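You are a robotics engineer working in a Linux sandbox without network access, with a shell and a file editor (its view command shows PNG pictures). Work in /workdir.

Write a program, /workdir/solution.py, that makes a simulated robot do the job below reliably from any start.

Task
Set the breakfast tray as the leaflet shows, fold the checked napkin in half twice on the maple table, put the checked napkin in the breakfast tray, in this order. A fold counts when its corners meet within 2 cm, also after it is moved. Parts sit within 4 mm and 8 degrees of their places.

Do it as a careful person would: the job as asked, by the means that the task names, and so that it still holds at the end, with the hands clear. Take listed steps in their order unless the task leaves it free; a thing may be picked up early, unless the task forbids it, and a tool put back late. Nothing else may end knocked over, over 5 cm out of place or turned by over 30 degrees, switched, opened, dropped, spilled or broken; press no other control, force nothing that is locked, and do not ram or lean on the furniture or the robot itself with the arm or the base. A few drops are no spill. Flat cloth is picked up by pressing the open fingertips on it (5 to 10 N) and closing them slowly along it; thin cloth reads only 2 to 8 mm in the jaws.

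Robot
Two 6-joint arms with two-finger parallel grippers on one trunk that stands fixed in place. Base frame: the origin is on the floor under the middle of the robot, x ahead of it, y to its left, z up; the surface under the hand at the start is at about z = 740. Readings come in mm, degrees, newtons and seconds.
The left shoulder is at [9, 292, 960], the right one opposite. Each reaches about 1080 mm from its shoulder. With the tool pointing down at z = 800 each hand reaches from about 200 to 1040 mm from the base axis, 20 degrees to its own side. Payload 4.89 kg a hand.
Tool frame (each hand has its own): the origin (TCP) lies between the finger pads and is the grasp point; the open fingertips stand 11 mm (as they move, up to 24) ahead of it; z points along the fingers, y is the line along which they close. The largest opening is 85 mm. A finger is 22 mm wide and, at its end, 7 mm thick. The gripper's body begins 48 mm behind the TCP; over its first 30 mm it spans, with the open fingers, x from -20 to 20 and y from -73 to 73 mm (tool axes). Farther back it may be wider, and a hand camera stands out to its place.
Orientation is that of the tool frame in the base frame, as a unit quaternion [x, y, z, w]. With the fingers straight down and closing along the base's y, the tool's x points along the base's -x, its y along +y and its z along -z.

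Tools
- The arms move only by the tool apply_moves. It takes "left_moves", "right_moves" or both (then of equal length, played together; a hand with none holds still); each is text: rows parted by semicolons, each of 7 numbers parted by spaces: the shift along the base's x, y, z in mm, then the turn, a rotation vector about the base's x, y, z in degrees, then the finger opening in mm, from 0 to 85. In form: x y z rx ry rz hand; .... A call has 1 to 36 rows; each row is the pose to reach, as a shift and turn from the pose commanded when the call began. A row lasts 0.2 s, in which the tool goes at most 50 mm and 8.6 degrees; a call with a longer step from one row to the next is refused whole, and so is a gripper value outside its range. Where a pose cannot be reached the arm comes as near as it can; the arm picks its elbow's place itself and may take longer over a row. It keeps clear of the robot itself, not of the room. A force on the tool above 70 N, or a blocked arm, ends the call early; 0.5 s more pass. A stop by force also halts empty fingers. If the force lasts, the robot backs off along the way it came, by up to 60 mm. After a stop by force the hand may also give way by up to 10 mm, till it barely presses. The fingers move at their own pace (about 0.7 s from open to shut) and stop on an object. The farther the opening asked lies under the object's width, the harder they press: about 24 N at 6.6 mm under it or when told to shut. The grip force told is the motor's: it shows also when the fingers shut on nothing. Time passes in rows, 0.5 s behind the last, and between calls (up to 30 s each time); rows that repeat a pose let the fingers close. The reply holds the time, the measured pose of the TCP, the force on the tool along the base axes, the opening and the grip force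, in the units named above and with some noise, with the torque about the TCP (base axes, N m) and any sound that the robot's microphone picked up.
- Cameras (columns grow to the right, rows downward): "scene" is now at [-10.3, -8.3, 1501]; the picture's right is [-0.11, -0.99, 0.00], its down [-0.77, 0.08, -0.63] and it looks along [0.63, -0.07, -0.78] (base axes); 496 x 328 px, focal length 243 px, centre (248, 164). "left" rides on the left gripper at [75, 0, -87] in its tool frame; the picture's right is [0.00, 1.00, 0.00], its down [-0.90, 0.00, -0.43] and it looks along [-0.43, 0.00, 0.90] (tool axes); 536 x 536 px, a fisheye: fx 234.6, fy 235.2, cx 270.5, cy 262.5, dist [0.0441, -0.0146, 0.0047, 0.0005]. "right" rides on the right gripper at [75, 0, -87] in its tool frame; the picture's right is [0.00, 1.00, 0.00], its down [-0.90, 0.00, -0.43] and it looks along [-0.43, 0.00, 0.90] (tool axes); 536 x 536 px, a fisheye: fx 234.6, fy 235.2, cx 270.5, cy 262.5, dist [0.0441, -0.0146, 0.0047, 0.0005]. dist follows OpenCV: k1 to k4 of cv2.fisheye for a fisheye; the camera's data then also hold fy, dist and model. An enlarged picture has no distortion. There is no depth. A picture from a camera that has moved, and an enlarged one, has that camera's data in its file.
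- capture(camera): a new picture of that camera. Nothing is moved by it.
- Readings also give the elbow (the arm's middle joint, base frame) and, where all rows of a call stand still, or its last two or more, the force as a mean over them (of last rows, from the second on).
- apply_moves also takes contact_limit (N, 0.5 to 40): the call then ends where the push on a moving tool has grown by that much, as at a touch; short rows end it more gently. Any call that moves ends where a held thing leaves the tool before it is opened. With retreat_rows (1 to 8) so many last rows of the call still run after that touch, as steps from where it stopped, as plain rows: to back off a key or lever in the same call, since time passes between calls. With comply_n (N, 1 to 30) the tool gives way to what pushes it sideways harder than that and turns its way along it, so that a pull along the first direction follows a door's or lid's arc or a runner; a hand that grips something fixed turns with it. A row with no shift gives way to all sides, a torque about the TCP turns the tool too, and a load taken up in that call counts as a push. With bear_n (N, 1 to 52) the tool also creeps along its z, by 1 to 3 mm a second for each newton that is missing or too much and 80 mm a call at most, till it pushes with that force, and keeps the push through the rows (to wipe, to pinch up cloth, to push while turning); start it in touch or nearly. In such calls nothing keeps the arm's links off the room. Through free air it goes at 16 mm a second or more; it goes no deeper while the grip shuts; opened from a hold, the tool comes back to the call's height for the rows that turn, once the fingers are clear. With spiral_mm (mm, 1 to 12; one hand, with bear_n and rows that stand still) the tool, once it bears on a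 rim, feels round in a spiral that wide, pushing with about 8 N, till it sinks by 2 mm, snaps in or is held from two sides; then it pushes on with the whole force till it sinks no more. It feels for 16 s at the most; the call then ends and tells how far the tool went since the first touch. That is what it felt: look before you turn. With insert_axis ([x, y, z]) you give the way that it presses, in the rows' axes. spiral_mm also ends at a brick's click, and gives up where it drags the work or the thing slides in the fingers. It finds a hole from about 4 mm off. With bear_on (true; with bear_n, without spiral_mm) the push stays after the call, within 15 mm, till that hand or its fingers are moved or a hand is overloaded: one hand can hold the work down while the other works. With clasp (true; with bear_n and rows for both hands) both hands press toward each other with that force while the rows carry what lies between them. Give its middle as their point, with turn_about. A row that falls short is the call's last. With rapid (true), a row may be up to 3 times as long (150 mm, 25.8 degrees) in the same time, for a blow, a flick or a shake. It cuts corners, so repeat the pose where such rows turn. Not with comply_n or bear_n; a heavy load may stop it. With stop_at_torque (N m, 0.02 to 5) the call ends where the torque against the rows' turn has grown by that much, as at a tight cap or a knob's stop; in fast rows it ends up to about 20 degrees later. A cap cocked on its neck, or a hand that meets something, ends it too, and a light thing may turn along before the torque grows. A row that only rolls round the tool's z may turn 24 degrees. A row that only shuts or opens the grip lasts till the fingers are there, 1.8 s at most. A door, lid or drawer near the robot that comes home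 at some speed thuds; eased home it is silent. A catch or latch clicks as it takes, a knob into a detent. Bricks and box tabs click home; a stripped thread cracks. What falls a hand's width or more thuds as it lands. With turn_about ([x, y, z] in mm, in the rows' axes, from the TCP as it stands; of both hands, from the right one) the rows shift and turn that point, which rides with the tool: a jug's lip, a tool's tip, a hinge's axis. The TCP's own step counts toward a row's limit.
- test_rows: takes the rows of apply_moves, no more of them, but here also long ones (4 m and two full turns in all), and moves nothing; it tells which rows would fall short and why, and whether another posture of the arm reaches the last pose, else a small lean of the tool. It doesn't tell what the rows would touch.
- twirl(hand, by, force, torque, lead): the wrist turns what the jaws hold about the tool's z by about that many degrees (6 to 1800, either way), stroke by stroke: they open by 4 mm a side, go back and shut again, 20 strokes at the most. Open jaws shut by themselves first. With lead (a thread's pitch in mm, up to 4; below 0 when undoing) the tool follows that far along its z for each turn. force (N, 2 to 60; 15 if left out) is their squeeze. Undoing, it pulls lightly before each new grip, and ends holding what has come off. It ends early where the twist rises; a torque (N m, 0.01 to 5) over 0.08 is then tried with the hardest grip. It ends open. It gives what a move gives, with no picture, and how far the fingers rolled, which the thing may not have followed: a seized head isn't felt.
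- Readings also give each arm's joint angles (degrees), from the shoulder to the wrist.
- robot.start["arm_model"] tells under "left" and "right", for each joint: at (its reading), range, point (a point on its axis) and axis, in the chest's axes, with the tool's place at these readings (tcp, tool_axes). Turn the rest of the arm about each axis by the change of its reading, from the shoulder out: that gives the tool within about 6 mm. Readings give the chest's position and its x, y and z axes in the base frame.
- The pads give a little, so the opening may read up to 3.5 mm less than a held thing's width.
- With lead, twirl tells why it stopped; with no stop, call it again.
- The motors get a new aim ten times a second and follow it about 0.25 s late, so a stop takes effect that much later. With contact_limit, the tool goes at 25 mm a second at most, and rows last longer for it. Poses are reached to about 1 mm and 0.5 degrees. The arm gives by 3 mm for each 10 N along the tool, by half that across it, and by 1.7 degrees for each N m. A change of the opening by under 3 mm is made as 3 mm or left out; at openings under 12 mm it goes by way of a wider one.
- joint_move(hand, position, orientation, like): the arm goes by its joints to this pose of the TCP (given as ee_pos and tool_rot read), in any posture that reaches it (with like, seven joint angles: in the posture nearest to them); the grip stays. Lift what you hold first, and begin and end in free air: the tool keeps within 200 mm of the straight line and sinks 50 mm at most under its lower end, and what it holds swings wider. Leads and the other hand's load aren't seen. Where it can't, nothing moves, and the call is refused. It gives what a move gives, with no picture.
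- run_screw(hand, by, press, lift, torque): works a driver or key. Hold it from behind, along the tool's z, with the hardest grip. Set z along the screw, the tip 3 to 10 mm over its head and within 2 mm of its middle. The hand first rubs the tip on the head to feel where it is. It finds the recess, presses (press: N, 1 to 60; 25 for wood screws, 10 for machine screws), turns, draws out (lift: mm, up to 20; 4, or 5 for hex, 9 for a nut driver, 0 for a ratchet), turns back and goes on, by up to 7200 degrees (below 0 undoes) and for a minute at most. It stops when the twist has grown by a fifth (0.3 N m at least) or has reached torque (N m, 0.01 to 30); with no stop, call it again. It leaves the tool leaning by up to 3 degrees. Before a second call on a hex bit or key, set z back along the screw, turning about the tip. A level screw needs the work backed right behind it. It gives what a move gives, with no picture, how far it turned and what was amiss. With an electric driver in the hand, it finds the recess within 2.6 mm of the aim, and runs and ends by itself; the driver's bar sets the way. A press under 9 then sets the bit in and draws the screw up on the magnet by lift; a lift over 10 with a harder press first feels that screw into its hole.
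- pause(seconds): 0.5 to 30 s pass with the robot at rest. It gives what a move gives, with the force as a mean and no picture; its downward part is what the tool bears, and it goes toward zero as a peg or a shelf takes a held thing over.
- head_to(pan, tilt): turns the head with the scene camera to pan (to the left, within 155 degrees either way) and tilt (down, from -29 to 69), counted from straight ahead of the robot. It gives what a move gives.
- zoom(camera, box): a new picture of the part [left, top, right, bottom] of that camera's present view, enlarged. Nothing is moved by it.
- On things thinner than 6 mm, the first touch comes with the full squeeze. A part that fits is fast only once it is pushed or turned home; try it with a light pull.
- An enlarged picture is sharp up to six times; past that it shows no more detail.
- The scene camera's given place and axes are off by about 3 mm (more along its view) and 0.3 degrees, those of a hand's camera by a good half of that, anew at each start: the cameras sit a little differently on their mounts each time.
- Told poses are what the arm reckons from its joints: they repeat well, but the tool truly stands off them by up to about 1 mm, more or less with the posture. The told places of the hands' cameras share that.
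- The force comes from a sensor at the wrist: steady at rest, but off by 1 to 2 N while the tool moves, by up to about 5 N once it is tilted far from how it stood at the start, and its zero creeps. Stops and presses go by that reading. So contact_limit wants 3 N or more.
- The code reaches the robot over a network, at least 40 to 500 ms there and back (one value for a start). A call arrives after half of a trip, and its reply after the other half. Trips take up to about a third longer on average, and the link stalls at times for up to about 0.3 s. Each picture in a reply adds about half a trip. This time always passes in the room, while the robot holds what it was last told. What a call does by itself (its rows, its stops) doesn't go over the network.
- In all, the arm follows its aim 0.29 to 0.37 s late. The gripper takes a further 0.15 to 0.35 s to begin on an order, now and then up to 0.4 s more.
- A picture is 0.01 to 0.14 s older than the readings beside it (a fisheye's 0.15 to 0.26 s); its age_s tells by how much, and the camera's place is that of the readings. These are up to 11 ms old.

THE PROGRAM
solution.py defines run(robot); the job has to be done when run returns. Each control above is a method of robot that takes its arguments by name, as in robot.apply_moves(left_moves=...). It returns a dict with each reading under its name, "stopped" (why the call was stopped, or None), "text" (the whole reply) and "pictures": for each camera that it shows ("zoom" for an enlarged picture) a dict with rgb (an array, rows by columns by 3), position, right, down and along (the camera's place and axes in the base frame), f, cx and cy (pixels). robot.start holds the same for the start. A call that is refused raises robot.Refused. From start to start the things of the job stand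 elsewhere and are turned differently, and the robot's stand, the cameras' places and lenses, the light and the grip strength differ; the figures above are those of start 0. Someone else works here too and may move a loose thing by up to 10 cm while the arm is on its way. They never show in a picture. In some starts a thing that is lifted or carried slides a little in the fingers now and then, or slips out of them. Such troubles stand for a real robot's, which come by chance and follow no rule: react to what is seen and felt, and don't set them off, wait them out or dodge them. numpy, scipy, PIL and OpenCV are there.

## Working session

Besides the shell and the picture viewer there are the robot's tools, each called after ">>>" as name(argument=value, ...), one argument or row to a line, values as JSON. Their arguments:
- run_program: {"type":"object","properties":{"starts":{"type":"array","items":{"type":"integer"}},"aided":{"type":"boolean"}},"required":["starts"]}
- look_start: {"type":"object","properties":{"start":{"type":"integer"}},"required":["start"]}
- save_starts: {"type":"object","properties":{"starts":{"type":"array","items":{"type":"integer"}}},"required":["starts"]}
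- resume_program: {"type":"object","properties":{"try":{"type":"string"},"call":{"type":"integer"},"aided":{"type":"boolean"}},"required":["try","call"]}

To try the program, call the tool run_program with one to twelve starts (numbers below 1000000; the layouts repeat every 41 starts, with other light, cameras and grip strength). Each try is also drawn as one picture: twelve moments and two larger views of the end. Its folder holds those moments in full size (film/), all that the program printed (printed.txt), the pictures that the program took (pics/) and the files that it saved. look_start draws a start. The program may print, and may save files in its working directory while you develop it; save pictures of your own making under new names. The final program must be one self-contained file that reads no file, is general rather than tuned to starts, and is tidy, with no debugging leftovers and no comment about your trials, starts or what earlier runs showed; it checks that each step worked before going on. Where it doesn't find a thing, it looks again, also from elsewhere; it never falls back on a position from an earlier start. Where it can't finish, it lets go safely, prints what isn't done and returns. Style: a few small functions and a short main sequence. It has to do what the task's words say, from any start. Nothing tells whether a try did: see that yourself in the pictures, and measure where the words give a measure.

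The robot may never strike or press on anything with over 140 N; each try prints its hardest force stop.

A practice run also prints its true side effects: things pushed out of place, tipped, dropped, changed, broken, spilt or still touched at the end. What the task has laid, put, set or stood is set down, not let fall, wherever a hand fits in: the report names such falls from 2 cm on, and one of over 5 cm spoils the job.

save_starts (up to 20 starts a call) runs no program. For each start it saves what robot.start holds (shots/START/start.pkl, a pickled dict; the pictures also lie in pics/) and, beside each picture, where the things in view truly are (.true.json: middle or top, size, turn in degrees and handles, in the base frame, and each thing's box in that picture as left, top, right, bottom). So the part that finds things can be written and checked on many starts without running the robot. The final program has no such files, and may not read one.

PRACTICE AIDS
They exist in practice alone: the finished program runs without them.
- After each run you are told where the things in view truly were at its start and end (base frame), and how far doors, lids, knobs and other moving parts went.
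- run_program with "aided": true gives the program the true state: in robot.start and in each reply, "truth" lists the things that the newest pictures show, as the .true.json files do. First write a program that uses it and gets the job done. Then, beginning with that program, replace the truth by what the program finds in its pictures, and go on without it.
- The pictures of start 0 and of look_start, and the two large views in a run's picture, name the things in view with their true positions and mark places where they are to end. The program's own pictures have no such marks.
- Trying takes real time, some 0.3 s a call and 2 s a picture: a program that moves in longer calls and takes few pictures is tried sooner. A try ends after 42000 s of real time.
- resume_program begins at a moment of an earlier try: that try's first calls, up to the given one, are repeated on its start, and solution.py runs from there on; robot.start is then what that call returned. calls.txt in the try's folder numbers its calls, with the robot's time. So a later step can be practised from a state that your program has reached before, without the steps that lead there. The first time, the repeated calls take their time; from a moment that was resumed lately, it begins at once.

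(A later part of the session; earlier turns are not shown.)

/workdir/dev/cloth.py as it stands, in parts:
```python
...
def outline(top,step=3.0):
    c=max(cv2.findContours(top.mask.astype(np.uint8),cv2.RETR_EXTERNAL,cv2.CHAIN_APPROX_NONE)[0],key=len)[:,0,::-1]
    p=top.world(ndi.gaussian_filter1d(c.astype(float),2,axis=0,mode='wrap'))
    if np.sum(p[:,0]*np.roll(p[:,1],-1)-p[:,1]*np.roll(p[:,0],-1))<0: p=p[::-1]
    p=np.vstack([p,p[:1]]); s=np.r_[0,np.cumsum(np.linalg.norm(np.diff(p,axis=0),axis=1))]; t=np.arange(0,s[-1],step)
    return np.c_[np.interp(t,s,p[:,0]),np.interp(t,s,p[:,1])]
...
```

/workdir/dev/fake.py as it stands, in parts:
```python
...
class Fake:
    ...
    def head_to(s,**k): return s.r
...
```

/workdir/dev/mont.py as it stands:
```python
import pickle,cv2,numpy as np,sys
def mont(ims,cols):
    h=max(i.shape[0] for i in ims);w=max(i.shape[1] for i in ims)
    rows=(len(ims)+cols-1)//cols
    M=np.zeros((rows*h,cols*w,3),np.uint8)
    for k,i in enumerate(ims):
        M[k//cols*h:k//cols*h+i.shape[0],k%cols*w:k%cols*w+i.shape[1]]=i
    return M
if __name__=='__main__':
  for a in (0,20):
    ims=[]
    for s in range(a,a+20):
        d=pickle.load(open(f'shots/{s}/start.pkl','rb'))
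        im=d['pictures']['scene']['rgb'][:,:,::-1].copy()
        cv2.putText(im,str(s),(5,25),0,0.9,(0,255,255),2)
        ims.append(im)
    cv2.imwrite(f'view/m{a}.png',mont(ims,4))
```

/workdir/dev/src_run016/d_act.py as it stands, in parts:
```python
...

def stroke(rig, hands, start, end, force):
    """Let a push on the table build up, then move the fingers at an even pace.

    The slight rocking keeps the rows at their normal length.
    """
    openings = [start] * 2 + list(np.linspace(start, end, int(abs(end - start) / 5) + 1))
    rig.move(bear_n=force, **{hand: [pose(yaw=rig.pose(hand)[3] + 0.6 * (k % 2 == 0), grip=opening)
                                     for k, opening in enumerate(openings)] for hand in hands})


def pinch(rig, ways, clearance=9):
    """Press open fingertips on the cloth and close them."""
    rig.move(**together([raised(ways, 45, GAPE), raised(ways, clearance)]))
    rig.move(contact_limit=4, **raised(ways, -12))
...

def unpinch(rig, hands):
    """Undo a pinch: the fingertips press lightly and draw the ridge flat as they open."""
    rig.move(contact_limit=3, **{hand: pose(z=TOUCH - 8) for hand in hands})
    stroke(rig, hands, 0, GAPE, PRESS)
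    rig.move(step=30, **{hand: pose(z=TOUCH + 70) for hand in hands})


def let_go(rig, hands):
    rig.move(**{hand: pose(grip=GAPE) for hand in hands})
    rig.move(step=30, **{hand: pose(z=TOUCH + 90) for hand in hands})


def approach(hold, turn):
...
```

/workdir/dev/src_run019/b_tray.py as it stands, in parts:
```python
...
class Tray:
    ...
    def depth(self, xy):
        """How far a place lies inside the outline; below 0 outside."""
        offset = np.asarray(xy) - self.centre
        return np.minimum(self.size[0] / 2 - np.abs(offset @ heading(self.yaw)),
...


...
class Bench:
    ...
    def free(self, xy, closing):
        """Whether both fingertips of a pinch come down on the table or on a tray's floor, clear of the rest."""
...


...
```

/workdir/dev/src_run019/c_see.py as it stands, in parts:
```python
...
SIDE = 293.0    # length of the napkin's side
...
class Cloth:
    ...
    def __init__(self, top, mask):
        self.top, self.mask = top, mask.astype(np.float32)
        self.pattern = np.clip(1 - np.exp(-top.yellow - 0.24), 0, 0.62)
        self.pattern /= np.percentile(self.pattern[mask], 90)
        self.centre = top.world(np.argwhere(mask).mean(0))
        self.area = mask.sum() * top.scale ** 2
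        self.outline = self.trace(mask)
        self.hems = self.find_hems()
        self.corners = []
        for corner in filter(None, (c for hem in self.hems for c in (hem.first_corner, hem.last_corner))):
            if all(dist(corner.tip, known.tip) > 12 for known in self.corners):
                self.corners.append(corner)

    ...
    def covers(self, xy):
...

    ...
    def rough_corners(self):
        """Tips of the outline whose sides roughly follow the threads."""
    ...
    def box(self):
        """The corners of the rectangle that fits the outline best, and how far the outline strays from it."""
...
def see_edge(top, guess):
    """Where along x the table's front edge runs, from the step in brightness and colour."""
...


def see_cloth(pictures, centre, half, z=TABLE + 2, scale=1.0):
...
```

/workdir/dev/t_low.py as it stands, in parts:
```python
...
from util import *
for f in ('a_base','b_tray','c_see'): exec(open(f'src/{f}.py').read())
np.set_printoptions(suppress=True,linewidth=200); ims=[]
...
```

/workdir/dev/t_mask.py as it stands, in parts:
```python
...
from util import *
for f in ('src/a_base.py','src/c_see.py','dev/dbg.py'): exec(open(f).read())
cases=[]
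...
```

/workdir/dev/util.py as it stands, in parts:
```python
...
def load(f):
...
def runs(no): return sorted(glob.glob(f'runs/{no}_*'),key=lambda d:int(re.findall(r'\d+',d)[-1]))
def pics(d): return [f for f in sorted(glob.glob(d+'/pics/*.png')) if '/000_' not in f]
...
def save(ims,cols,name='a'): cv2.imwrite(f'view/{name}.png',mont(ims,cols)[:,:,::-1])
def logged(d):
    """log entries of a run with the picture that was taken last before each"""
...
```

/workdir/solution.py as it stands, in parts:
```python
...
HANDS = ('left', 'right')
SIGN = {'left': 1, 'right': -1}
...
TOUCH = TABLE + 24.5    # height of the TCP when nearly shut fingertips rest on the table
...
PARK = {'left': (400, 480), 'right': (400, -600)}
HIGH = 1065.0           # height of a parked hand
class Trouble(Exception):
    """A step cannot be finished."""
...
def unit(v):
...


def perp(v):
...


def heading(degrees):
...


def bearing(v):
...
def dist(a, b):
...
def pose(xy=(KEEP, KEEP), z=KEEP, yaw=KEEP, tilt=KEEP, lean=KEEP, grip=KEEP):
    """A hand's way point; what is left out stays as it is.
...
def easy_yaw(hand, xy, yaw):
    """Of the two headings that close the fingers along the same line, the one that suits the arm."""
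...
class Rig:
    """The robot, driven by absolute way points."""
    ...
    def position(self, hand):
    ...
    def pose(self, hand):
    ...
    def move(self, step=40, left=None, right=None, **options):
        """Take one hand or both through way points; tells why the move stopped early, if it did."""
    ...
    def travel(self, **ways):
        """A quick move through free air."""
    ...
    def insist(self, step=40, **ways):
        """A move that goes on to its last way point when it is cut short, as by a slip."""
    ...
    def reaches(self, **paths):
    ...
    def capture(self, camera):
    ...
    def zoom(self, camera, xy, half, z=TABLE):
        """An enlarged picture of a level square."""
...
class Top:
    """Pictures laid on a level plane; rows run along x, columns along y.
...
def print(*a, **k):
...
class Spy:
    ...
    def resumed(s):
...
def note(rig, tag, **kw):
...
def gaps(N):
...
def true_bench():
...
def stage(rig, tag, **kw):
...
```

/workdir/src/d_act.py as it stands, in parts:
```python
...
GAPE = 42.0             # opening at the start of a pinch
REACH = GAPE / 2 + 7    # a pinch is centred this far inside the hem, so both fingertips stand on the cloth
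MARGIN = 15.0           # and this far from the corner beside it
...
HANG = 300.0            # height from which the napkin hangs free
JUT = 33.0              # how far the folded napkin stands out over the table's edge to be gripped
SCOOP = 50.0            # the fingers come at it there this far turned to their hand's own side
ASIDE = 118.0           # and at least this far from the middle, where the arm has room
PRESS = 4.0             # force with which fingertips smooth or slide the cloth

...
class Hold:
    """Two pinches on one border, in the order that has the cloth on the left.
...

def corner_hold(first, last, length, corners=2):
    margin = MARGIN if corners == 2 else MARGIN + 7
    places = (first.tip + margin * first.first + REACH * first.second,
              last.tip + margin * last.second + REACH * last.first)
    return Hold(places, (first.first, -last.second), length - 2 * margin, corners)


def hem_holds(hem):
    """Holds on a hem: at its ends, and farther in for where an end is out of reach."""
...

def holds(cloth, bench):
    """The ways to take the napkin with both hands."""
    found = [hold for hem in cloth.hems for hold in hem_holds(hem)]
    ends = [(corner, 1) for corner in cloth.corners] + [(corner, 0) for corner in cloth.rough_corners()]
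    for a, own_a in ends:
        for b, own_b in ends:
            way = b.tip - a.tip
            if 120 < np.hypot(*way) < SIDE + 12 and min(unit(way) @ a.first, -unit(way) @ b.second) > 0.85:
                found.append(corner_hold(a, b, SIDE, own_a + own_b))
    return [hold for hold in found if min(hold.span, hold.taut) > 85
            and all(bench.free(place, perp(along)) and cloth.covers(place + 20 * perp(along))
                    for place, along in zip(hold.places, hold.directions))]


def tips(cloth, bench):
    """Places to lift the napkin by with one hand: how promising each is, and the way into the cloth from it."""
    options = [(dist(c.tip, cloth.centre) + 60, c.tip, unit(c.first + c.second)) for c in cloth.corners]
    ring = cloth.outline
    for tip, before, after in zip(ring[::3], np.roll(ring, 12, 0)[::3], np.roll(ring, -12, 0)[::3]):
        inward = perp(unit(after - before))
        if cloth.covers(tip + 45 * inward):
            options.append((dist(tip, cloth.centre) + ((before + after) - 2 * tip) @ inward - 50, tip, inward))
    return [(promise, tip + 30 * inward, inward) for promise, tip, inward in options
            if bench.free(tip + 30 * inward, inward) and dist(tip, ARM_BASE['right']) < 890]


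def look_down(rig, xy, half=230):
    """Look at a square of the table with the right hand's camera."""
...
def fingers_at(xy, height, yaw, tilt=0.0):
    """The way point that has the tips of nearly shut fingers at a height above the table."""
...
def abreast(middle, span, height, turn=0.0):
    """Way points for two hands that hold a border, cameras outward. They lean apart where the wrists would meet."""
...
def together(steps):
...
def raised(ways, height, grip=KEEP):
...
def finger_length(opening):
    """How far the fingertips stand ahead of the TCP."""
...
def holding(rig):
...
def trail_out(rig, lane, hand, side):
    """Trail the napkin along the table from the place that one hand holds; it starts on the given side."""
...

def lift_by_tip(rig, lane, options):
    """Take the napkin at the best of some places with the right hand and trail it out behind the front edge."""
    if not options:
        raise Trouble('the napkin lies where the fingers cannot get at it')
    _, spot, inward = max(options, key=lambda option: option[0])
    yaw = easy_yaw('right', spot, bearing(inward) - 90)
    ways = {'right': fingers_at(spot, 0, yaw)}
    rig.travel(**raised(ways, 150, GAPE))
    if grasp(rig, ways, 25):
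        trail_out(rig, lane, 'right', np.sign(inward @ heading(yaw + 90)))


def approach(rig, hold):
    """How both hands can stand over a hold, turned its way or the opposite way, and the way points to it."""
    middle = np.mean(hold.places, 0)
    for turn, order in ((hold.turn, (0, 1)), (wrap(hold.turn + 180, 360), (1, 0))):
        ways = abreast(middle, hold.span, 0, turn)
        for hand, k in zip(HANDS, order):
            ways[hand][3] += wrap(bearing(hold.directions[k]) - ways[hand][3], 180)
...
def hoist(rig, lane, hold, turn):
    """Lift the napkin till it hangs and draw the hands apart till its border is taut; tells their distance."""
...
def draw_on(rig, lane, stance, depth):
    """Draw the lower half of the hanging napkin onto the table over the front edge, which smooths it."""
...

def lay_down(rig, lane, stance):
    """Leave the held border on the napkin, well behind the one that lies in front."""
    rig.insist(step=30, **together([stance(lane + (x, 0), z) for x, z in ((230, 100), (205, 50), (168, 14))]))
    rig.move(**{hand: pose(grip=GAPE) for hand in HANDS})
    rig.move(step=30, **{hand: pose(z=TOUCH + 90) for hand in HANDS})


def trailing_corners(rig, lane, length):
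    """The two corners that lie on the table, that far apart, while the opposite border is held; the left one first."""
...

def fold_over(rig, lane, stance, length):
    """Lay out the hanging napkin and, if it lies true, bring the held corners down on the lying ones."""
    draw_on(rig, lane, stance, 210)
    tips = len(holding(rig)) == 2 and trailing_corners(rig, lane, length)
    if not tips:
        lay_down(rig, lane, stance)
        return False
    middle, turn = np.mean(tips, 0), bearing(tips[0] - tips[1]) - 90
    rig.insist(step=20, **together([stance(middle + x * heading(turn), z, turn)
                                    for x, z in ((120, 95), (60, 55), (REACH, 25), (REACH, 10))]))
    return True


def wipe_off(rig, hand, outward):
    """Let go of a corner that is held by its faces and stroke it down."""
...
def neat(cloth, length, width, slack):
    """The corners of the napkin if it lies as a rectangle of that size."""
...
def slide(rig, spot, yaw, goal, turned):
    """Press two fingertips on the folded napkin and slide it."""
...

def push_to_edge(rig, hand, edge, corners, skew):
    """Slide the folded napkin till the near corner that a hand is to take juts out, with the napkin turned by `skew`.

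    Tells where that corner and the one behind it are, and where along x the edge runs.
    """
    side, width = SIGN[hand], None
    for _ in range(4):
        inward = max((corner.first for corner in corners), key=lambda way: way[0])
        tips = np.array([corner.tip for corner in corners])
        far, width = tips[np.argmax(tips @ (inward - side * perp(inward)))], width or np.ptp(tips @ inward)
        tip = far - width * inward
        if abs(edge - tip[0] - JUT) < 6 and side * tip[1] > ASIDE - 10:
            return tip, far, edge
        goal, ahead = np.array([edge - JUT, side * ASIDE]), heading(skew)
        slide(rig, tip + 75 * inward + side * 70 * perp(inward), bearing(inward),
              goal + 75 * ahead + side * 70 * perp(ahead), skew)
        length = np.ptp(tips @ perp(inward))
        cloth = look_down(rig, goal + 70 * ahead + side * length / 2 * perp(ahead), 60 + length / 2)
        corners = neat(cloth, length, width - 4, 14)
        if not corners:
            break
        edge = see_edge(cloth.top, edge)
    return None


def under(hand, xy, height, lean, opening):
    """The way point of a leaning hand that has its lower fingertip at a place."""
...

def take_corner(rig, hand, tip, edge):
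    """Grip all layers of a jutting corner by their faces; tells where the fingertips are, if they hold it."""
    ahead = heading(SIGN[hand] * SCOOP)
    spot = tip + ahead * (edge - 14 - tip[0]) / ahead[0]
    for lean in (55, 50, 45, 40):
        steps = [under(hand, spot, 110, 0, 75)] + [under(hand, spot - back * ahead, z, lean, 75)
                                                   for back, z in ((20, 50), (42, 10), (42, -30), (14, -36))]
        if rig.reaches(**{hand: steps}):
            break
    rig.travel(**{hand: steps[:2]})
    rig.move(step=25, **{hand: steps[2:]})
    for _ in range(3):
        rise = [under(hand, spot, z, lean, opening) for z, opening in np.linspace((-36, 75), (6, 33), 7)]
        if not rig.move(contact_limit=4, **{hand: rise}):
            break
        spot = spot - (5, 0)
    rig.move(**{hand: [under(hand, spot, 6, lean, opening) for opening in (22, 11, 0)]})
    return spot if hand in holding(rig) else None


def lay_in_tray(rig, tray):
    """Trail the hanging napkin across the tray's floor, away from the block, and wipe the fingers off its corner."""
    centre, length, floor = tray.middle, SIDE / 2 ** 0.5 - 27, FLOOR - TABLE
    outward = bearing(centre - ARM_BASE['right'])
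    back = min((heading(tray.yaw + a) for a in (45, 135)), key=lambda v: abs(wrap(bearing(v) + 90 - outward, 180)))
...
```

View /workdir/view/a.png

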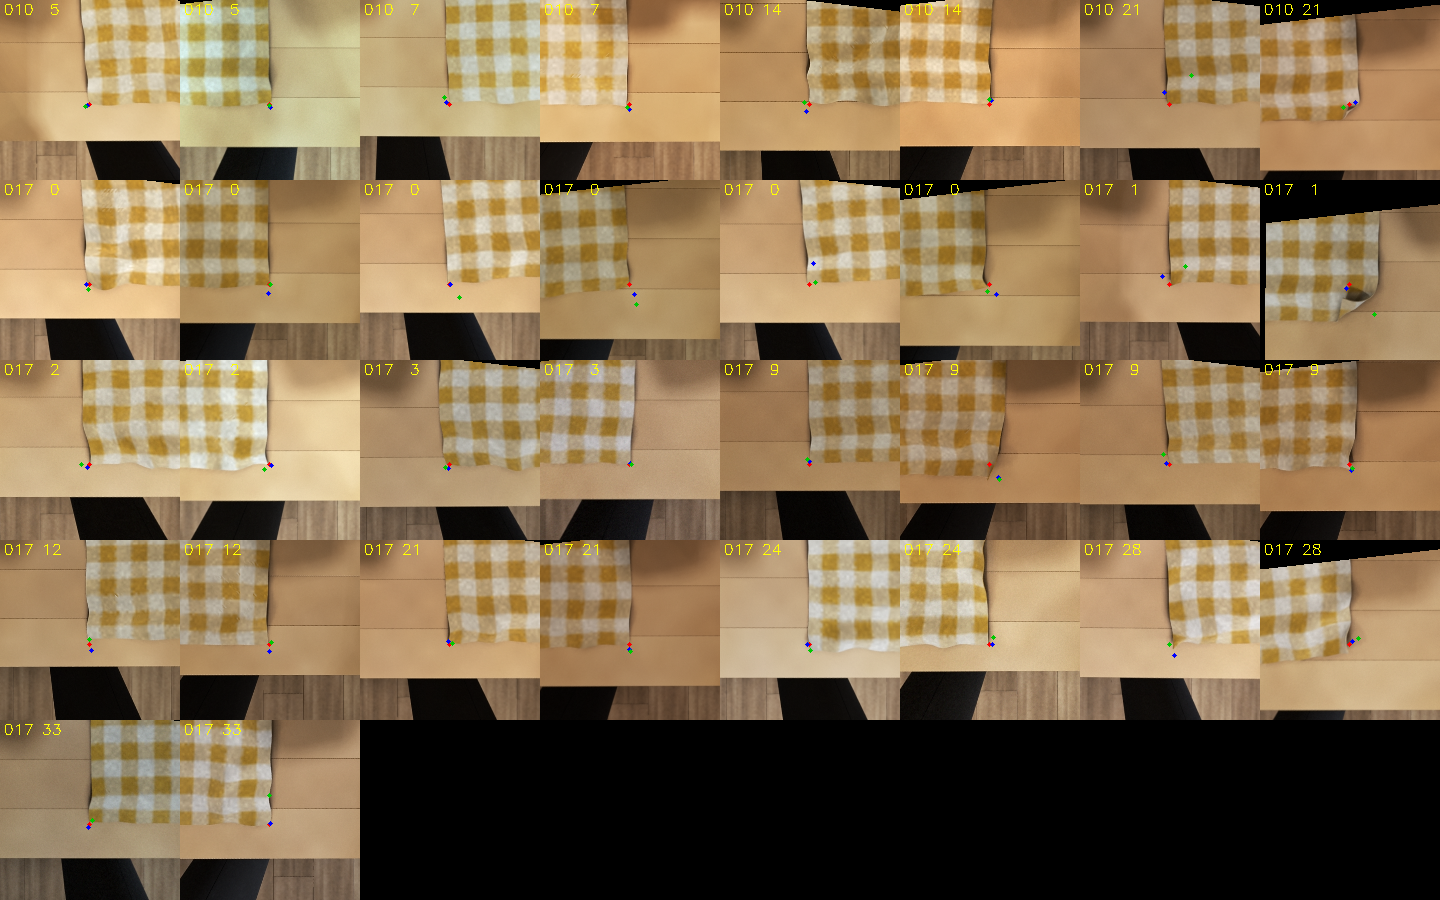

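```bash
cd /workdir; cp -r src dev/src_run020; python - <<'E'
import re
s=open('src/d_act.py').read()
def sub(old,new,count=1):
    global s
    assert s.count(old)>=1,old
    s=s.replace(old,new,count)
def func(name,new):
    global s
    m=re.search(r'^def '+name+r'\(.*?(?=^\n\n(?:def |@|class |# --)|\Z)',s,re.S|re.M); assert m,name
    s=s[:m.start()]+new.strip('\n')+'\n'+s[m.end():]
sub("JUT = 33.0 ","JUT = 24.0 ")
sub("PRESS = 4.0  ","SINGLE = 2.8            # one pinched layer reads less than this\nPRESS = 4.0  ")
func('holds','''
def holds(cloth, bench):
    """The ways to take the napkin with both hands."""
    found = [hold for hem in cloth.hems for hold in hem_holds(hem)]
    ends = [(corner, 1) for corner in cloth.corners]
    ends += [(corner, 0) for corner in cloth.rough_corners() if cloth.openness > 0.44]
    for a, own_a in ends:
        for b, own_b in ends:
            way = b.tip - a.tip
            if (own_a + own_b and 120 < np.hypot(*way) < SIDE + 12
                    and min(unit(way) @ a.first, -unit(way) @ b.second) > 0.85):
                found.append(corner_hold(a, b, own_a + own_b))
    return [hold for hold in found if min(hold.span, hold.taut) > 104
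            and all(bench.free(place, perp(along)) and cloth.covers(place + 20 * perp(along))
                    for place, along in zip(hold.places, hold.directions))]
''')
func('corner_hold','''
def corner_hold(first, last, corners):
    margin = MARGIN if corners == 2 else MARGIN + 7
    places = (first.tip + margin * first.first + REACH * first.second,
              last.tip + margin * last.second + REACH * last.first)
    return Hold(places, (first.first, -last.second), SIDE - 2 * margin, corners)
''')
sub("(dist(c.tip, cloth.centre) + 60, c.tip","(dist(c.tip, cloth.centre) + 110, c.tip")
func('stroke','''
def stroke(rig, hands, start, end, force):
    """Let a push on the table build up, then move the fingers at an even pace.

    The slight rocking keeps the rows at their normal length.
    """
    def row(hand, opening, rock):
        way = rig.pose(hand)
        return pose(z=way[2] + finger_length(opening) - finger_length(start), yaw=way[3] + 0.6 * rock, grip=opening)

    openings = [start, start, *np.linspace(start, end, int(abs(end - start) / 5) + 1)]
    rig.move(bear_n=force, **{hand: [row(hand, gap, k % 2 == 0) for k, gap in enumerate(openings)] for hand in hands})
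''')
func('pinch','''
def pinch(rig, ways, clearance, force):
    """Press open fingertips on the cloth and close them."""
    rig.move(**together([raised(ways, 45, GAPE), raised(ways, clearance)]))
    rig.move(contact_limit=4, **raised(ways, -13))
    stroke(rig, ways, GAPE, 0, force)
''')
func('unpinch','''
def unpinch(rig, hands):
    """Undo a pinch: the fingertips press lightly and draw the ridge flat as they open."""
    rig.move(contact_limit=3, **{hand: pose(z=TOUCH - 8) for hand in hands})
    stroke(rig, hands, 0, GAPE, PRESS)
    rig.move(step=30, **{hand: pose(z=TOUCH + 70) for hand in hands})


def let_go(rig, hands):
    rig.move(**{hand: pose(grip=GAPE) for hand in hands})
    rig.move(step=30, **{hand: pose(z=TOUCH + 110) for hand in hands})
''')
func('grasp','''
def grasp(rig, ways):
    """Pinch till every hand feels cloth."""
    missed = ways
    for force in (7, 10, 10):
        pinch(rig, missed, 9, force)
        missed = {hand: way for hand, way in missed.items() if hand not in holding(rig)}
        if not missed:
            return True
        unpinch(rig, missed)
    return False
''')
func('lift_by_tip','''
def lift_by_tip(rig, lane, options):
    """Trail the napkin out with the right hand, by the best of some places where the fingers get a single layer."""
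    if not options:
        raise Trouble('the napkin lies where the fingers cannot get at it')
    for spare in (2, 1, 0):
        _, spot, inward = max(options, key=lambda option: option[0])
        options = [option for option in options if dist(option[1], spot) > 70]
        yaw = easy_yaw('right', spot, bearing(inward) - 90)
        ways = {'right': fingers_at(spot, 0, yaw)}
        rig.travel(**raised(ways, 150, GAPE))
        pinch(rig, ways, 24, 7)
        if holding(rig) and (rig.width('right') < SINGLE or not spare or not options):
            return trail_out(rig, lane, 'right', np.sign(inward @ heading(yaw + 90)))
        let_go(rig, ['right'])
        if not options:
            break
''')
func('lay_down','''
def lay_down(rig, lane, stance):
    """Leave the held border on the napkin, well behind the one that lies in front."""
    rig.insist(step=30, **together([stance(lane + (x, 0), z) for x, z in ((230, 100), (205, 50), (168, 14))]))
    let_go(rig, HANDS)
''')
func('fold_over','''
def fold_over(rig, lane, stance, length, depth):
    """Lay out the hanging napkin and, if it lies true, bring the held corners down on the lying ones."""
    draw_on(rig, lane, stance, depth)
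    tips = len(holding(rig)) == 2 and trailing_corners(rig, lane, length)
    if not tips:
        lay_down(rig, lane, stance)
        return False
    middle, turn = np.mean(tips, 0), bearing(tips[0] - tips[1]) - 90
    rig.insist(step=20, **together([stance(middle + x * heading(turn), z, turn)
                                    for x, z in ((120, 95), (60, 55), (REACH - 2, 25), (REACH - 2, 10))]))
    return True
''')
func('push_to_edge','''
def push_to_edge(rig, hand, edge, corners, skew):
    """Slide the folded napkin till the near corner that a hand is to take juts out, with the napkin turned by `skew`.

    Tells where that corner and the one behind it are, and where along x the edge runs.
    """
    side, width, measured = SIGN[hand], None, False
    for _ in range(5):
        inward = max((corner.first for corner in corners), key=lambda way: way[0])
        tips = np.array([corner.tip for corner in corners])
        far, width = tips[np.argmax(tips @ (inward - side * perp(inward)))], width or np.ptp(tips @ inward)
        tip = far - width * inward
        if measured and abs(edge - tip[0] - JUT) < 4 and side * tip[1] > ASIDE - 10:
            return tip, far, edge
        goal, ahead = np.array([edge - JUT, side * ASIDE]), heading(skew)
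        slide(rig, tip + 75 * inward + side * 70 * perp(inward), bearing(inward),
              goal + 75 * ahead + side * 70 * perp(ahead), skew)
        length = np.ptp(tips @ perp(inward))
        cloth = look_down(rig, goal + 70 * ahead + side * length / 2 * perp(ahead), 60 + length / 2)
        corners = neat(cloth, length, width - 3, 14)
        if not corners:
            break
        edge, measured = see_edge(cloth.top, edge), True
    return None
''')
func('take_corner','''
def take_corner(rig, hand, tip, edge):
    """Grip all layers of a jutting corner by their faces; tells where the fingertips are, if they hold it."""
    ahead, spot = heading(SIGN[hand] * SCOOP), np.array([edge - 11.5, tip[1] + SIGN[hand] * 19])
    for lean in (55, 50, 45, 40):
        steps = [under(hand, spot, 110, 0, 75)] + [under(hand, spot - back * ahead, z, lean, 75)
                                                   for back, z in ((20, 50), (42, 10), (42, -30), (14, -34))]
        if rig.reaches(**{hand: steps}):
            break
    rig.travel(**{hand: steps[:2]})
    rig.move(step=25, **{hand: steps[2:]})
    for _ in range(3):
        rise = [under(hand, spot - (out, 0), z, lean, opening)
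                for out, z, opening in [(0, -30, 72), *np.linspace((0, -18, 56), (3, 2, 33), 4)]]
        if not rig.move(contact_limit=4, **{hand: rise}):
            break
        spot = spot - (4, 0)
    spot = spot - (3, 0)
    rig.move(**{hand: [under(hand, spot, 2, lean, opening) for opening in (22, 11, 0)]})
    if hand in holding(rig):
        return spot
    rig.move(step=25, **{hand: [under(hand, spot - 45 * ahead, 10, lean, 40), under(hand, spot, 110, 0, 40)]})
    return None
''')
open('src/d_act.py','w').write(s)
s=open('src/c_see.py').read()
sub("self.area = mask.sum() * top.scale ** 2","self.openness = mask.sum() * (top.scale / SIDE) ** 2")
open('src/c_see.py','w').write(s)
E
cat > src/e_napkin.py <<'E'


# ---------------------------------------------------------------- the napkin's steps

def find_napkin(rig, xy, half):
    """The whole napkin in one view; it is looked for at a place first, then all over the table."""
    for _ in range(4):
        cloth = look_down(rig, xy, half)
        if cloth and np.abs(cloth.outline - xy).max() < half - 6:
            return cloth
        cloth = cloth or see_cloth(survey(rig), MIDDLE, 700, scale=2.0)
        if cloth:
            xy, half = (cloth.outline.min(0) + cloth.outline.max(0)) / 2, 250
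    raise Trouble('the napkin is not to be seen')


def swing(rig, lane, hold, turn, steps):
    """Lift the napkin by a hold and lay it out, folded in half if it hangs true from two of its corners.

    Tells whether it was folded, and how much its border fell short of the length that was expected.
    """
    rig.travel(**together(steps[:-1]))
    if grasp(rig, steps[-1]):
        rig.move(**raised(steps[-1], 130))
    if len(holding(rig)) < 2:
        rig.insist(**raised(steps[-1], 20))
        let_go(rig, HANDS)
        return False, 0
    span = hoist(rig, lane, hold, turn)

    def stance(middle, height, turn=0.0):
        return abreast(middle, span, height, turn)

    if len(holding(rig)) == 1:
        hand, = holding(rig)
        trail_out(rig, lane, hand, SIGN[hand] * (1 if turn == hold.turn else -1))
    elif hold.corners < 2 or turn != hold.turn or span < hold.taut - 10:
        draw_on(rig, lane, stance, 230)
        lay_down(rig, lane, stance)
    elif fold_over(rig, lane, stance, SIDE, 210):
        unpinch(rig, HANDS)
        return True, 0
    return False, hold.taut - span


class Spreader:
    """Opens the napkin bit by bit till it can be folded, and changes its ways when they lead nowhere."""

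    def __init__(self, rig, bench):
        self.rig, self.bench, self.dice = rig, bench, np.random.default_rng(0)
        self.swings = self.misses = 0

    def trail(self, cloth):
        self.swings = self.misses = 0
        options = [(promise + self.dice.uniform(0, 40), *rest) for promise, *rest in tips(cloth, self.bench)]
        lift_by_tip(self.rig, self.bench.lane, options)

    def step(self, cloth):
        """Handle the napkin once; tells whether that folded it."""
        sideways = self.misses >= 2
        least = 120 if sideways else 150 + 600 * max(0.0, 0.42 - cloth.openness)
        options = [hold for hold in holds(cloth, self.bench)
                   if hold.promise > least and (abs(hold.turn) > 45 or not sideways)]
        if self.swings < 6 and self.bench.tray.depth(cloth.centre) < 0:
            for hold in sorted(options, key=lambda hold: -hold.promise - self.dice.uniform(0, 15))[:8]:
                way_in = approach(self.rig, hold)
                if way_in:
                    folded, short = swing(self.rig, self.bench.lane, hold, *way_in)
                    self.swings += 1
                    self.misses = 0 if sideways else self.misses + (hold.corners == 2) * (1 + (short > 30))
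                    return folded
        self.trail(cloth)
        return False


def draw_aside(rig, edge, corners):
    """Slide the once folded napkin along the front edge to where the left hand can take its right end."""
    centre = np.mean([corner.tip for corner in corners], 0)
    shift = np.array([min(0.0, edge + 125 - centre[0]), ASIDE + SIDE / 2 - centre[1]])
    along = max((corner.first for corner in corners), key=lambda way: way[1])
    if shift[1] < 30:
        return corners
    slide(rig, centre + 90 * along, bearing(along) - 90, centre + shift + (0, 90), 0)
    return neat(look_down(rig, centre + shift, 190), SIDE, SIDE / 2, 14)


def fold_again(rig, lane, corners):
    """Make the second fold. The left hand grips the two open corners by their faces, the right one pinches the crease."""
    corners = draw_aside(rig, lane[0], corners)
    jutting = corners and push_to_edge(rig, 'left', lane[0], corners, -15)
    if not jutting:
        return False
    tip, far, edge = jutting
    rig.travel(right=pose((edge + 200, -200), TOUCH + HANG, 90))
    near = take_corner(rig, 'left', tip, edge)
    if near is None:
        return False
    inward, width = unit(far - tip), dist(far, tip)
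    crease, turn = far - MARGIN * inward + REACH * perp(inward), bearing(inward) + 90
    margin, reach = (near - tip) @ inward, (near - tip) @ perp(inward)
    ways = {'right': fingers_at(crease, 0, turn + 90, 12)}
    rig.travel(right=[fingers_at(crease + (60, 0), 220, turn + 90, 12), raised(ways, 110, GAPE)['right']])
    if not grasp(rig, ways):
        wipe_off(rig, 'left', -heading(SCOOP))
        return False

    def stance(middle, height, turn=0.0):
        side = heading(turn + 90)
        left = middle + (width / 2 - margin) * side + (reach + 5 - REACH) * heading(turn)
        return {'left': fingers_at(left, height + min(35 - reach, height / 5), turn - 90, 25),
                'right': fingers_at(middle - (width / 2 - MARGIN) * side, height, turn + 90,
                                    12 * abs(np.sin(np.radians(turn))))}

    lane = np.array([edge, lane[1]])
    start, end = (near + crease) / 2 + (50, 20), lane + (80, 0)
    rig.insist(step=30, **together([stance(start + k * (end - start), 130 + k * (HANG - 130), turn * (1 - k))
                                    for k in np.linspace(0, 1, 5)]))
    if not fold_over(rig, lane, stance, width, 225):
        return False
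    unpinch(rig, ['right'])
    wipe_off(rig, 'left', -heading(rig.pose('left')[3] + 90))
    return True


def stow(rig, bench, corners):
    """Carry the twice folded napkin to the tray by its open corner; tells whether it was taken up."""
    jutting = push_to_edge(rig, 'right', bench.front[0], corners, 0)
    spot = take_corner(rig, 'right', jutting[0], jutting[2]) if jutting else None
    if spot is None:
        return False
    ahead = heading(-SCOOP)
    rig.insist(step=25, right=[under('right', spot + 25 * ahead, 70, 35, 0),
                               fingers_at(spot + 110 * ahead, 200, 90 - SCOOP), pose(z=TOUCH + HANG)])
    lay_in_tray(rig, bench.tray)
    return True


def fold_and_stow(rig, bench, spreader, folds=0):
    """Go on from whatever state the napkin is seen in, till it lies in the tray, folded twice."""
    second_lane = np.array([bench.front[0], -ASIDE - SIDE / 4])
    view = bench.lane + (130, 0), 250
    for _ in range(60):
        cloth = find_napkin(rig, *view)
        corners = folds and neat(cloth, SIDE / folds + folds, SIDE / 2, 11)
        if not corners:
            folds, view = int(spreader.step(cloth)), (bench.lane + (130, 0), 250)
        elif folds == 1:
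            folds += fold_again(rig, second_lane, corners)
            view = second_lane + (105, 0), 135
        elif min(bench.tray.depth(corner.tip) for corner in corners) < 0:
            view = (bench.tray.middle, 150) if stow(rig, bench, corners) else (second_lane + (70, 0), 150)
        else:
            return
    raise Trouble('the napkin is not folded twice and laid in the tray')
E
cat >> src/b_tray.py <<'E'


MIDDLE = np.array([740.0, -150.0])      # about the middle of the table


def survey(rig):
    """Enlarged pictures of the whole table, with the hands out of the way."""
    rig.travel(**{hand: [pose(z=max(HIGH, rig.position(hand)[2])), pose(PARK[hand], HIGH, 0, 0, 0, 85)] for hand in HANDS})
    rig.robot.head_to(pan=-10, tilt=50)
    rig.capture('scene')
    return [rig.zoom('scene', (x, y), 215) for x in (530, 930) for y in (-580, -180, 220)]
E
cat > dev/clothlog.py <<'E'
def spy(name, after, before=None):
    f = globals()[name]
    def g(*a, **k):
        if before: before(*a, **k)
        r = f(*a, **k); after(r, *a, **k); return r
    globals()[name] = g
def rel(origin): return str((np.array(TRUTH['checked napkin']['own_corners']) - [*origin, 740]).round().astype(int).tolist()).replace(' ', '')
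def widths(rig): return [rig.width(h) for h in HANDS]
def truth(rig, tag, xy, z=760, camera='scene'):
    rig.zoom(camera, xy, 120 if camera == 'scene' else 70, z); N = note(rig, tag); C = np.array(N['own_corners'])
    print(f'\n {tag} t {rig.reply["time_s"]:.0f} w', widths(rig), gaps(N), rel(C.mean(0)[:2]), 'at', C.mean(0)[:2].round(), end='')
def _look(r, rig, xy, half=230):
    stage(rig, 'look' if half > 220 else 'check')
    if r: 
        C, stray = r.box(); print(f' a {r.openness:.2f} box', [round(dist(C[k].tip, C[k - 1].tip)) for k in range(2)], f'stray {stray:.0f}', end='')
        if stray < 20: print('', rel(np.mean(TRUTH['checked napkin']['own_corners'], 0)[:2]), end='')
    if rig.reply['time_s'] > LIMIT[0]: raise Enough
LIMIT = [1e9]
spy('look_down', _look)
spy('pinch', lambda r, rig, ways, *a: print(' pinch', [rig.width(h) for h in ways], end=''))
spy('hoist', lambda r, rig, lane, hold, turn: print(f' hold {hold.span:.0f}>{r:.0f}/{hold.taut:.0f} c{hold.corners} turn {hold.turn:.0f}/{turn:.0f} w', widths(rig), end=''))
spy('trail_out', lambda r, rig, lane, hand, side: print(' trail', hand, end=''))
spy('trailing_corners', lambda r, rig, lane, span: (stage(rig, 'half'), print(' w', widths(rig), 'seen', r and [(c - lane).round().tolist() for c in r], 'true', rel(lane), end='')))
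spy('push_to_edge', lambda r, *a: r and print(' tip', r[0].round(), f'edge {r[2] - TRUTH["maple table_top"]["top"][0] + 400:.0f}', rel(r[0]), end=''))
spy('take_corner', lambda r, rig, hand, tip, edge: truth(rig, 'scooped', tip, 745, hand))
spy('fold_and_stow', lambda r, rig, bench, *a, **k: print(' STOWED off', ((np.array(TRUTH['checked napkin']['centre'][:2]) - bench.tray.middle) @ np.array([heading(bench.tray.yaw), heading(bench.tray.yaw + 90)]).T).round(), end=''))
class Enough(Exception): pass
E
cat > dev/e15.py <<'E'
def run(robot):
    rig = Rig(Spy(robot).resumed()); bench = true_bench(); LIMIT[0] = rig.reply['time_s'] + 135
    try: fold_and_stow(rig, bench, Spreader(rig, bench), 1)
    except (Enough, Trouble) as e: print('\nEND', repr(e))
E
dev/mk.sh dev/clothlog.py dev/e15.py; python -m pyflakes solution.py 2>&1 | head; sed -n 1,5p runs/020_start21/calls.txt
```

```text
python3.13: No module named pyflakes
1 2.0 s apply_moves
2 3.1 s head_to
3 3.2 s capture
4 3.3 s capture
5 5.7 s apply_moves
```

>>> resume_program(
  try="017_start21",
  call=60,
  aided=true,
)

```text
start 21: the program ran to its end; ended at 204 s after 85 calls; force stops 0; side effects: none; picture: runs/021_start21/film.png
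truly, at the start (base frame, mm): breakfast tray middle [691.0, -414.0, 751.0], turned -95.0 degrees; egg cup middle [737.0, 130.0, 766.0], turned -90.0 degrees; boiled egg middle [847.0, 131.0, 772.0], turned -90.0 degrees; egg cup middle [737.0, 50.0, 766.0], turned -90.0 degrees; boiled egg middle [847.0, 51.0, 772.0], turned -90.0 degrees; small salt shaker middle [652.0, 50.0, 772.0], turned -90.0 degrees; small pepper shaker middle [652.0, 130.0, 772.0], turned -90.0 degrees; checked napkin middle [774.0, -222.0, 764.0], its own corners [[820.0, -161.0, 746.0], [806.0, -273.0, 741.0], [820.0, -285.0, 741.0], [684.0, -177.0, 741.0]], 20% lying open; maple table top [722.0, -90.0, 740.0], turned -90.0 degrees; breakfast tray top [652.0, -411.0, 745.0], turned -95.0 degrees; grey side tray middle [757.0, 130.0, 749.0], turned -90.0 degrees
truly, at the end (base frame, mm): breakfast tray middle [691.0, -414.0, 751.0], turned -95.0 degrees; egg cup middle [737.0, 130.0, 766.0], turned -90.0 degrees; boiled egg middle [847.0, 131.0, 772.0], turned -90.0 degrees; egg cup middle [737.0, 50.0, 766.0], turned -90.0 degrees; boiled egg middle [847.0, 51.0, 772.0], turned -90.0 degrees; small salt shaker middle [652.0, 50.0, 772.0], turned -90.0 degrees; small pepper shaker middle [652.0, 130.0, 772.0], turned -90.0 degrees; checked napkin middle [664.0, -397.0, 750.0], its own corners [[597.0, -332.0, 761.0], [594.0, -334.0, 756.0], [603.0, -332.0, 755.0], [599.0, -329.0, 756.0]], 25% lying open; maple table top [722.0, -90.0, 740.0], turned -90.0 degrees; breakfast tray top [652.0, -411.0, 745.0], turned -95.0 degrees; teal t-shirt middle [705.0, 450.0, 777.0], its own corners (two of the hem, then the upper outer ends) [[623.0, 440.0, 746.0], [693.0, 454.0, 745.0], [752.0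, 352.0, 745.0], [647.0, 524.0, 745.0]], the middle of its top edge [794.0, 424.0, 746.0], 20% lying open; small white wash tub middle [707.0, 435.0, 782.0], turned -90.0 degrees; breakfast tray leaflet middle [1027.0, -170.0, 873.0], turned -90.0 degrees
```

```bash
cd /workdir; cat runs/021_start21/log.txt | cut -c1-330
```

```text
look v0 call 8 t 91 real 1083 open 0.47 top 19 [2, 290, 6, 287, 291, 286] a 0.48 box [292, 139] stray 4 [[-2,-145,1],[0,-144,1],[2,146,1],[0,142,5]]
check v1 call 18 t 106 real 1257 open 0.47 top 20 [4, 291, 6, 286, 290, 287] a 0.49 box [295, 141] stray 5 [[-2,-144,1],[2,-145,1],[0,146,1],[-2,142,5]]
check v2 call 28 t 117 real 1354 open 0.48 top 19 [5, 293, 6, 286, 291, 288] a 0.49 box [297, 141] stray 6 [[-37,-139,-3],[-33,-142,-3],[37,142,1],[34,138,5]] tip [299. 118.] edge -2 [[0,3,-3],[4,0,-3],[74,284,1],[71,280,5]] [short: left : row 4 (row 4: the arm would meet the robot's body; short by 6.0 mm and 0.0 degrees ]
 scooped t 128 w [2.0, 85.3] [7, 285, 8, 279, 285, 279] [[-37,-136,15],[-31,-138,13],[36,139,1],[31,134,4]] at [335. 258.] pinch [2.0]
half v4 call 45 t 148 real 1804 open 0.34 top 141 [5, 230, 10, 237, 230, 237] w [1.7, 2.0] seen [[29.0, 65.0], [33.0, -75.0]] true [[223,73,139],[222,68,141],[32,67,11],[31,68,1]]
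check v5 call 57 t 164 real 2051 open 0.27 top 31 [6, 10, 4, 11, 8, 12] a 0.26 box [152, 151] stray 14 [[-3,2,9],[-6,-2,5],[4,0,5],[5,0,1]]
check v6 call 67 t 175 real 2145 open 0.27 top 30 [5, 10, 4, 11, 9, 10] a 0.27 box [153, 152] stray 14 [[-4,2,7],[-6,-1,3],[4,-2,4],[4,0,0]] tip [ 300. -117.] edge -1 [[4,-4,7],[2,-7,3],[12,-8,4],[12,-6,0]] [short: right : row 4 (row 4: the arm would meet the robot's body; short by 5.0 mm and 0.0 degree ]
 scooped t 184 w [85.3, 2.4] [3, 12, 2, 14, 13, 13] [[-4,3,19],[-5,1,17],[4,-3,11],[5,-2,10]] at [ 307. -120.]
check v7 call 85 t 203 real 2503 open 0.25 top 34 [6, 9, 5, 6, 8, 7] a 0.27 box [150, 153] stray 10 [[-1,0,21],[-4,-2,16],[5,0,15],[1,3,16]] STOWED off [-15.  11.]
```

```bash
cd /workdir; python - <<'E'
import sys; sys.path.insert(0,'dev')
from util import *
d='runs/021_start21'
ims=[cv2.resize(cv2.imread(f'{d}/v{k:02d}.png')[:,:,::-1],(400,400)) for k in (2,5,6,7)]
save(ims,4)
E
ls runs/021_start21 runs/021_start21/film
```

```text
runs/021_start21:
calls.txt
film
film.png
log.pkl
log.txt
pics
printed.txt
solution.py
v00.png
v01.png
v02.png
v03.png
v04.png
v05.png
v06.png
v07.png

runs/021_start21/film:
00_0s.png
01_19s.png
02_30s.png
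03_49s.png
04_69s.png
05_81s.png
06_95s.png
07_109s.png
08_131s.png
09_160s.png
10_180s.png
11_204s.png
```

View /workdir/view/a.png

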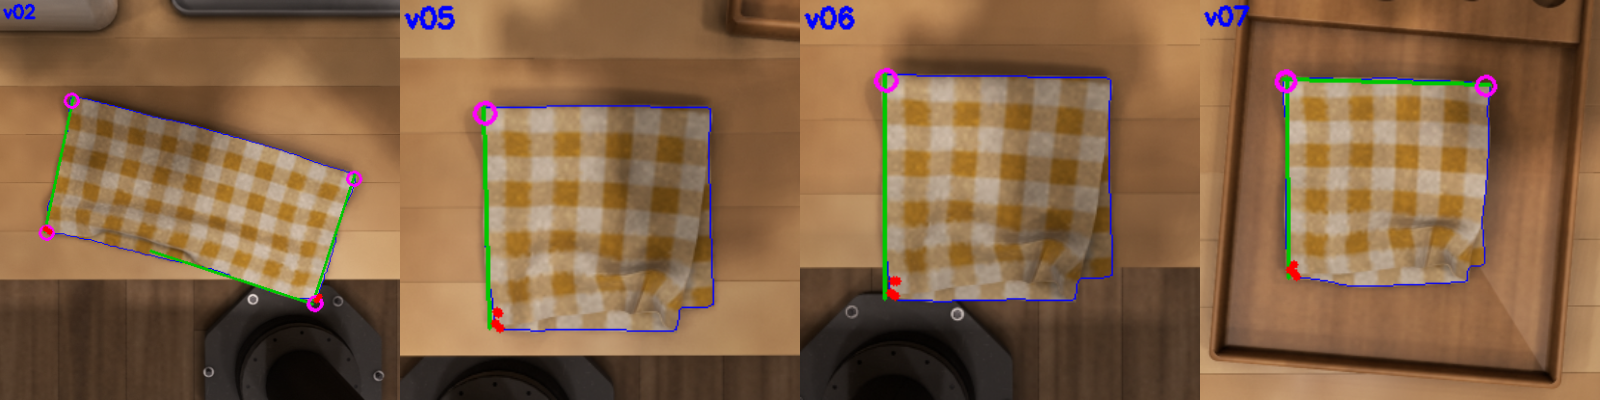

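View /workdir/runs/021_start21/film.png

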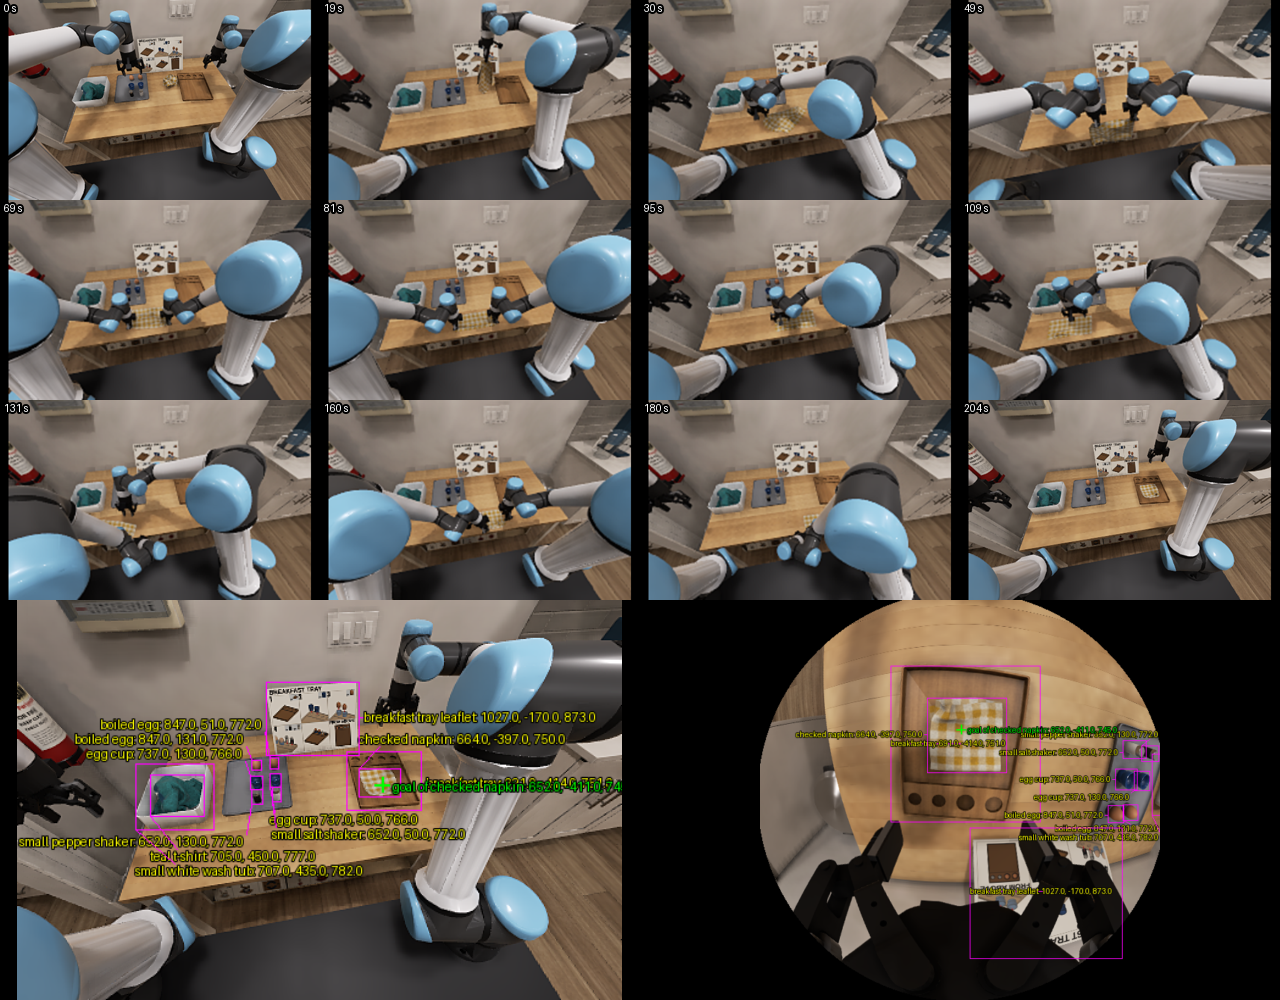

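```bash
cd /workdir; cat > dev/t_v.py <<'E'
import sys; sys.path.insert(0,'dev')
from util import *
for f in ('a_base','b_tray','c_see'): exec(open(f'src/{f}.py').read())
ims=[]
for d,idx in (('runs/021_start21',(4,5)),('runs/020_start21',(6,7))):
    L=logged(d); P=pics(d); print([(i,l['tag']) for i,l in enumerate(L)])
    h=[l for l in L if l['tag']=='half'][0]; k=P.index(h['file'])
    ims.append(cv2.resize(load(P[k])['rgb'],(480,480)))
    c=[l for l in L[L.index(h):] if l['tag']=='check'][0]; k=P.index(c['file']); C=np.array(c['N']['own_corners']); ctr=C.mean(0)[:2]+(60,-75)
    t=Top([load(f) for f in P[k-3:k+1]],ctr,100,748,0.42); ims.append(t.rgb.astype(np.uint8)[::-1,::-1].copy())
    s=[l for l in L if l['tag']=='scooped'][-1]; k=P.index(s['file']); ims.append(cv2.resize(load(P[k])['rgb'],(480,480)))
ims=[cv2.resize(i,(480,480)) for i in ims]
save(ims,3)
E
python dev/t_v.py
```

```text
[(0, 'look'), (1, 'check'), (2, 'check'), (3, 'scooped'), (4, 'half'), (5, 'check'), (6, 'check'), (7, 'scooped'), (8, 'check')]
[(0, 'check'), (1, 'check'), (2, 'check'), (3, 'scooped'), (4, 'hanging'), (5, 'half'), (6, 'over'), (7, 'check'), (8, 'check'), (9, 'scooped'), (10, 'check')]
```

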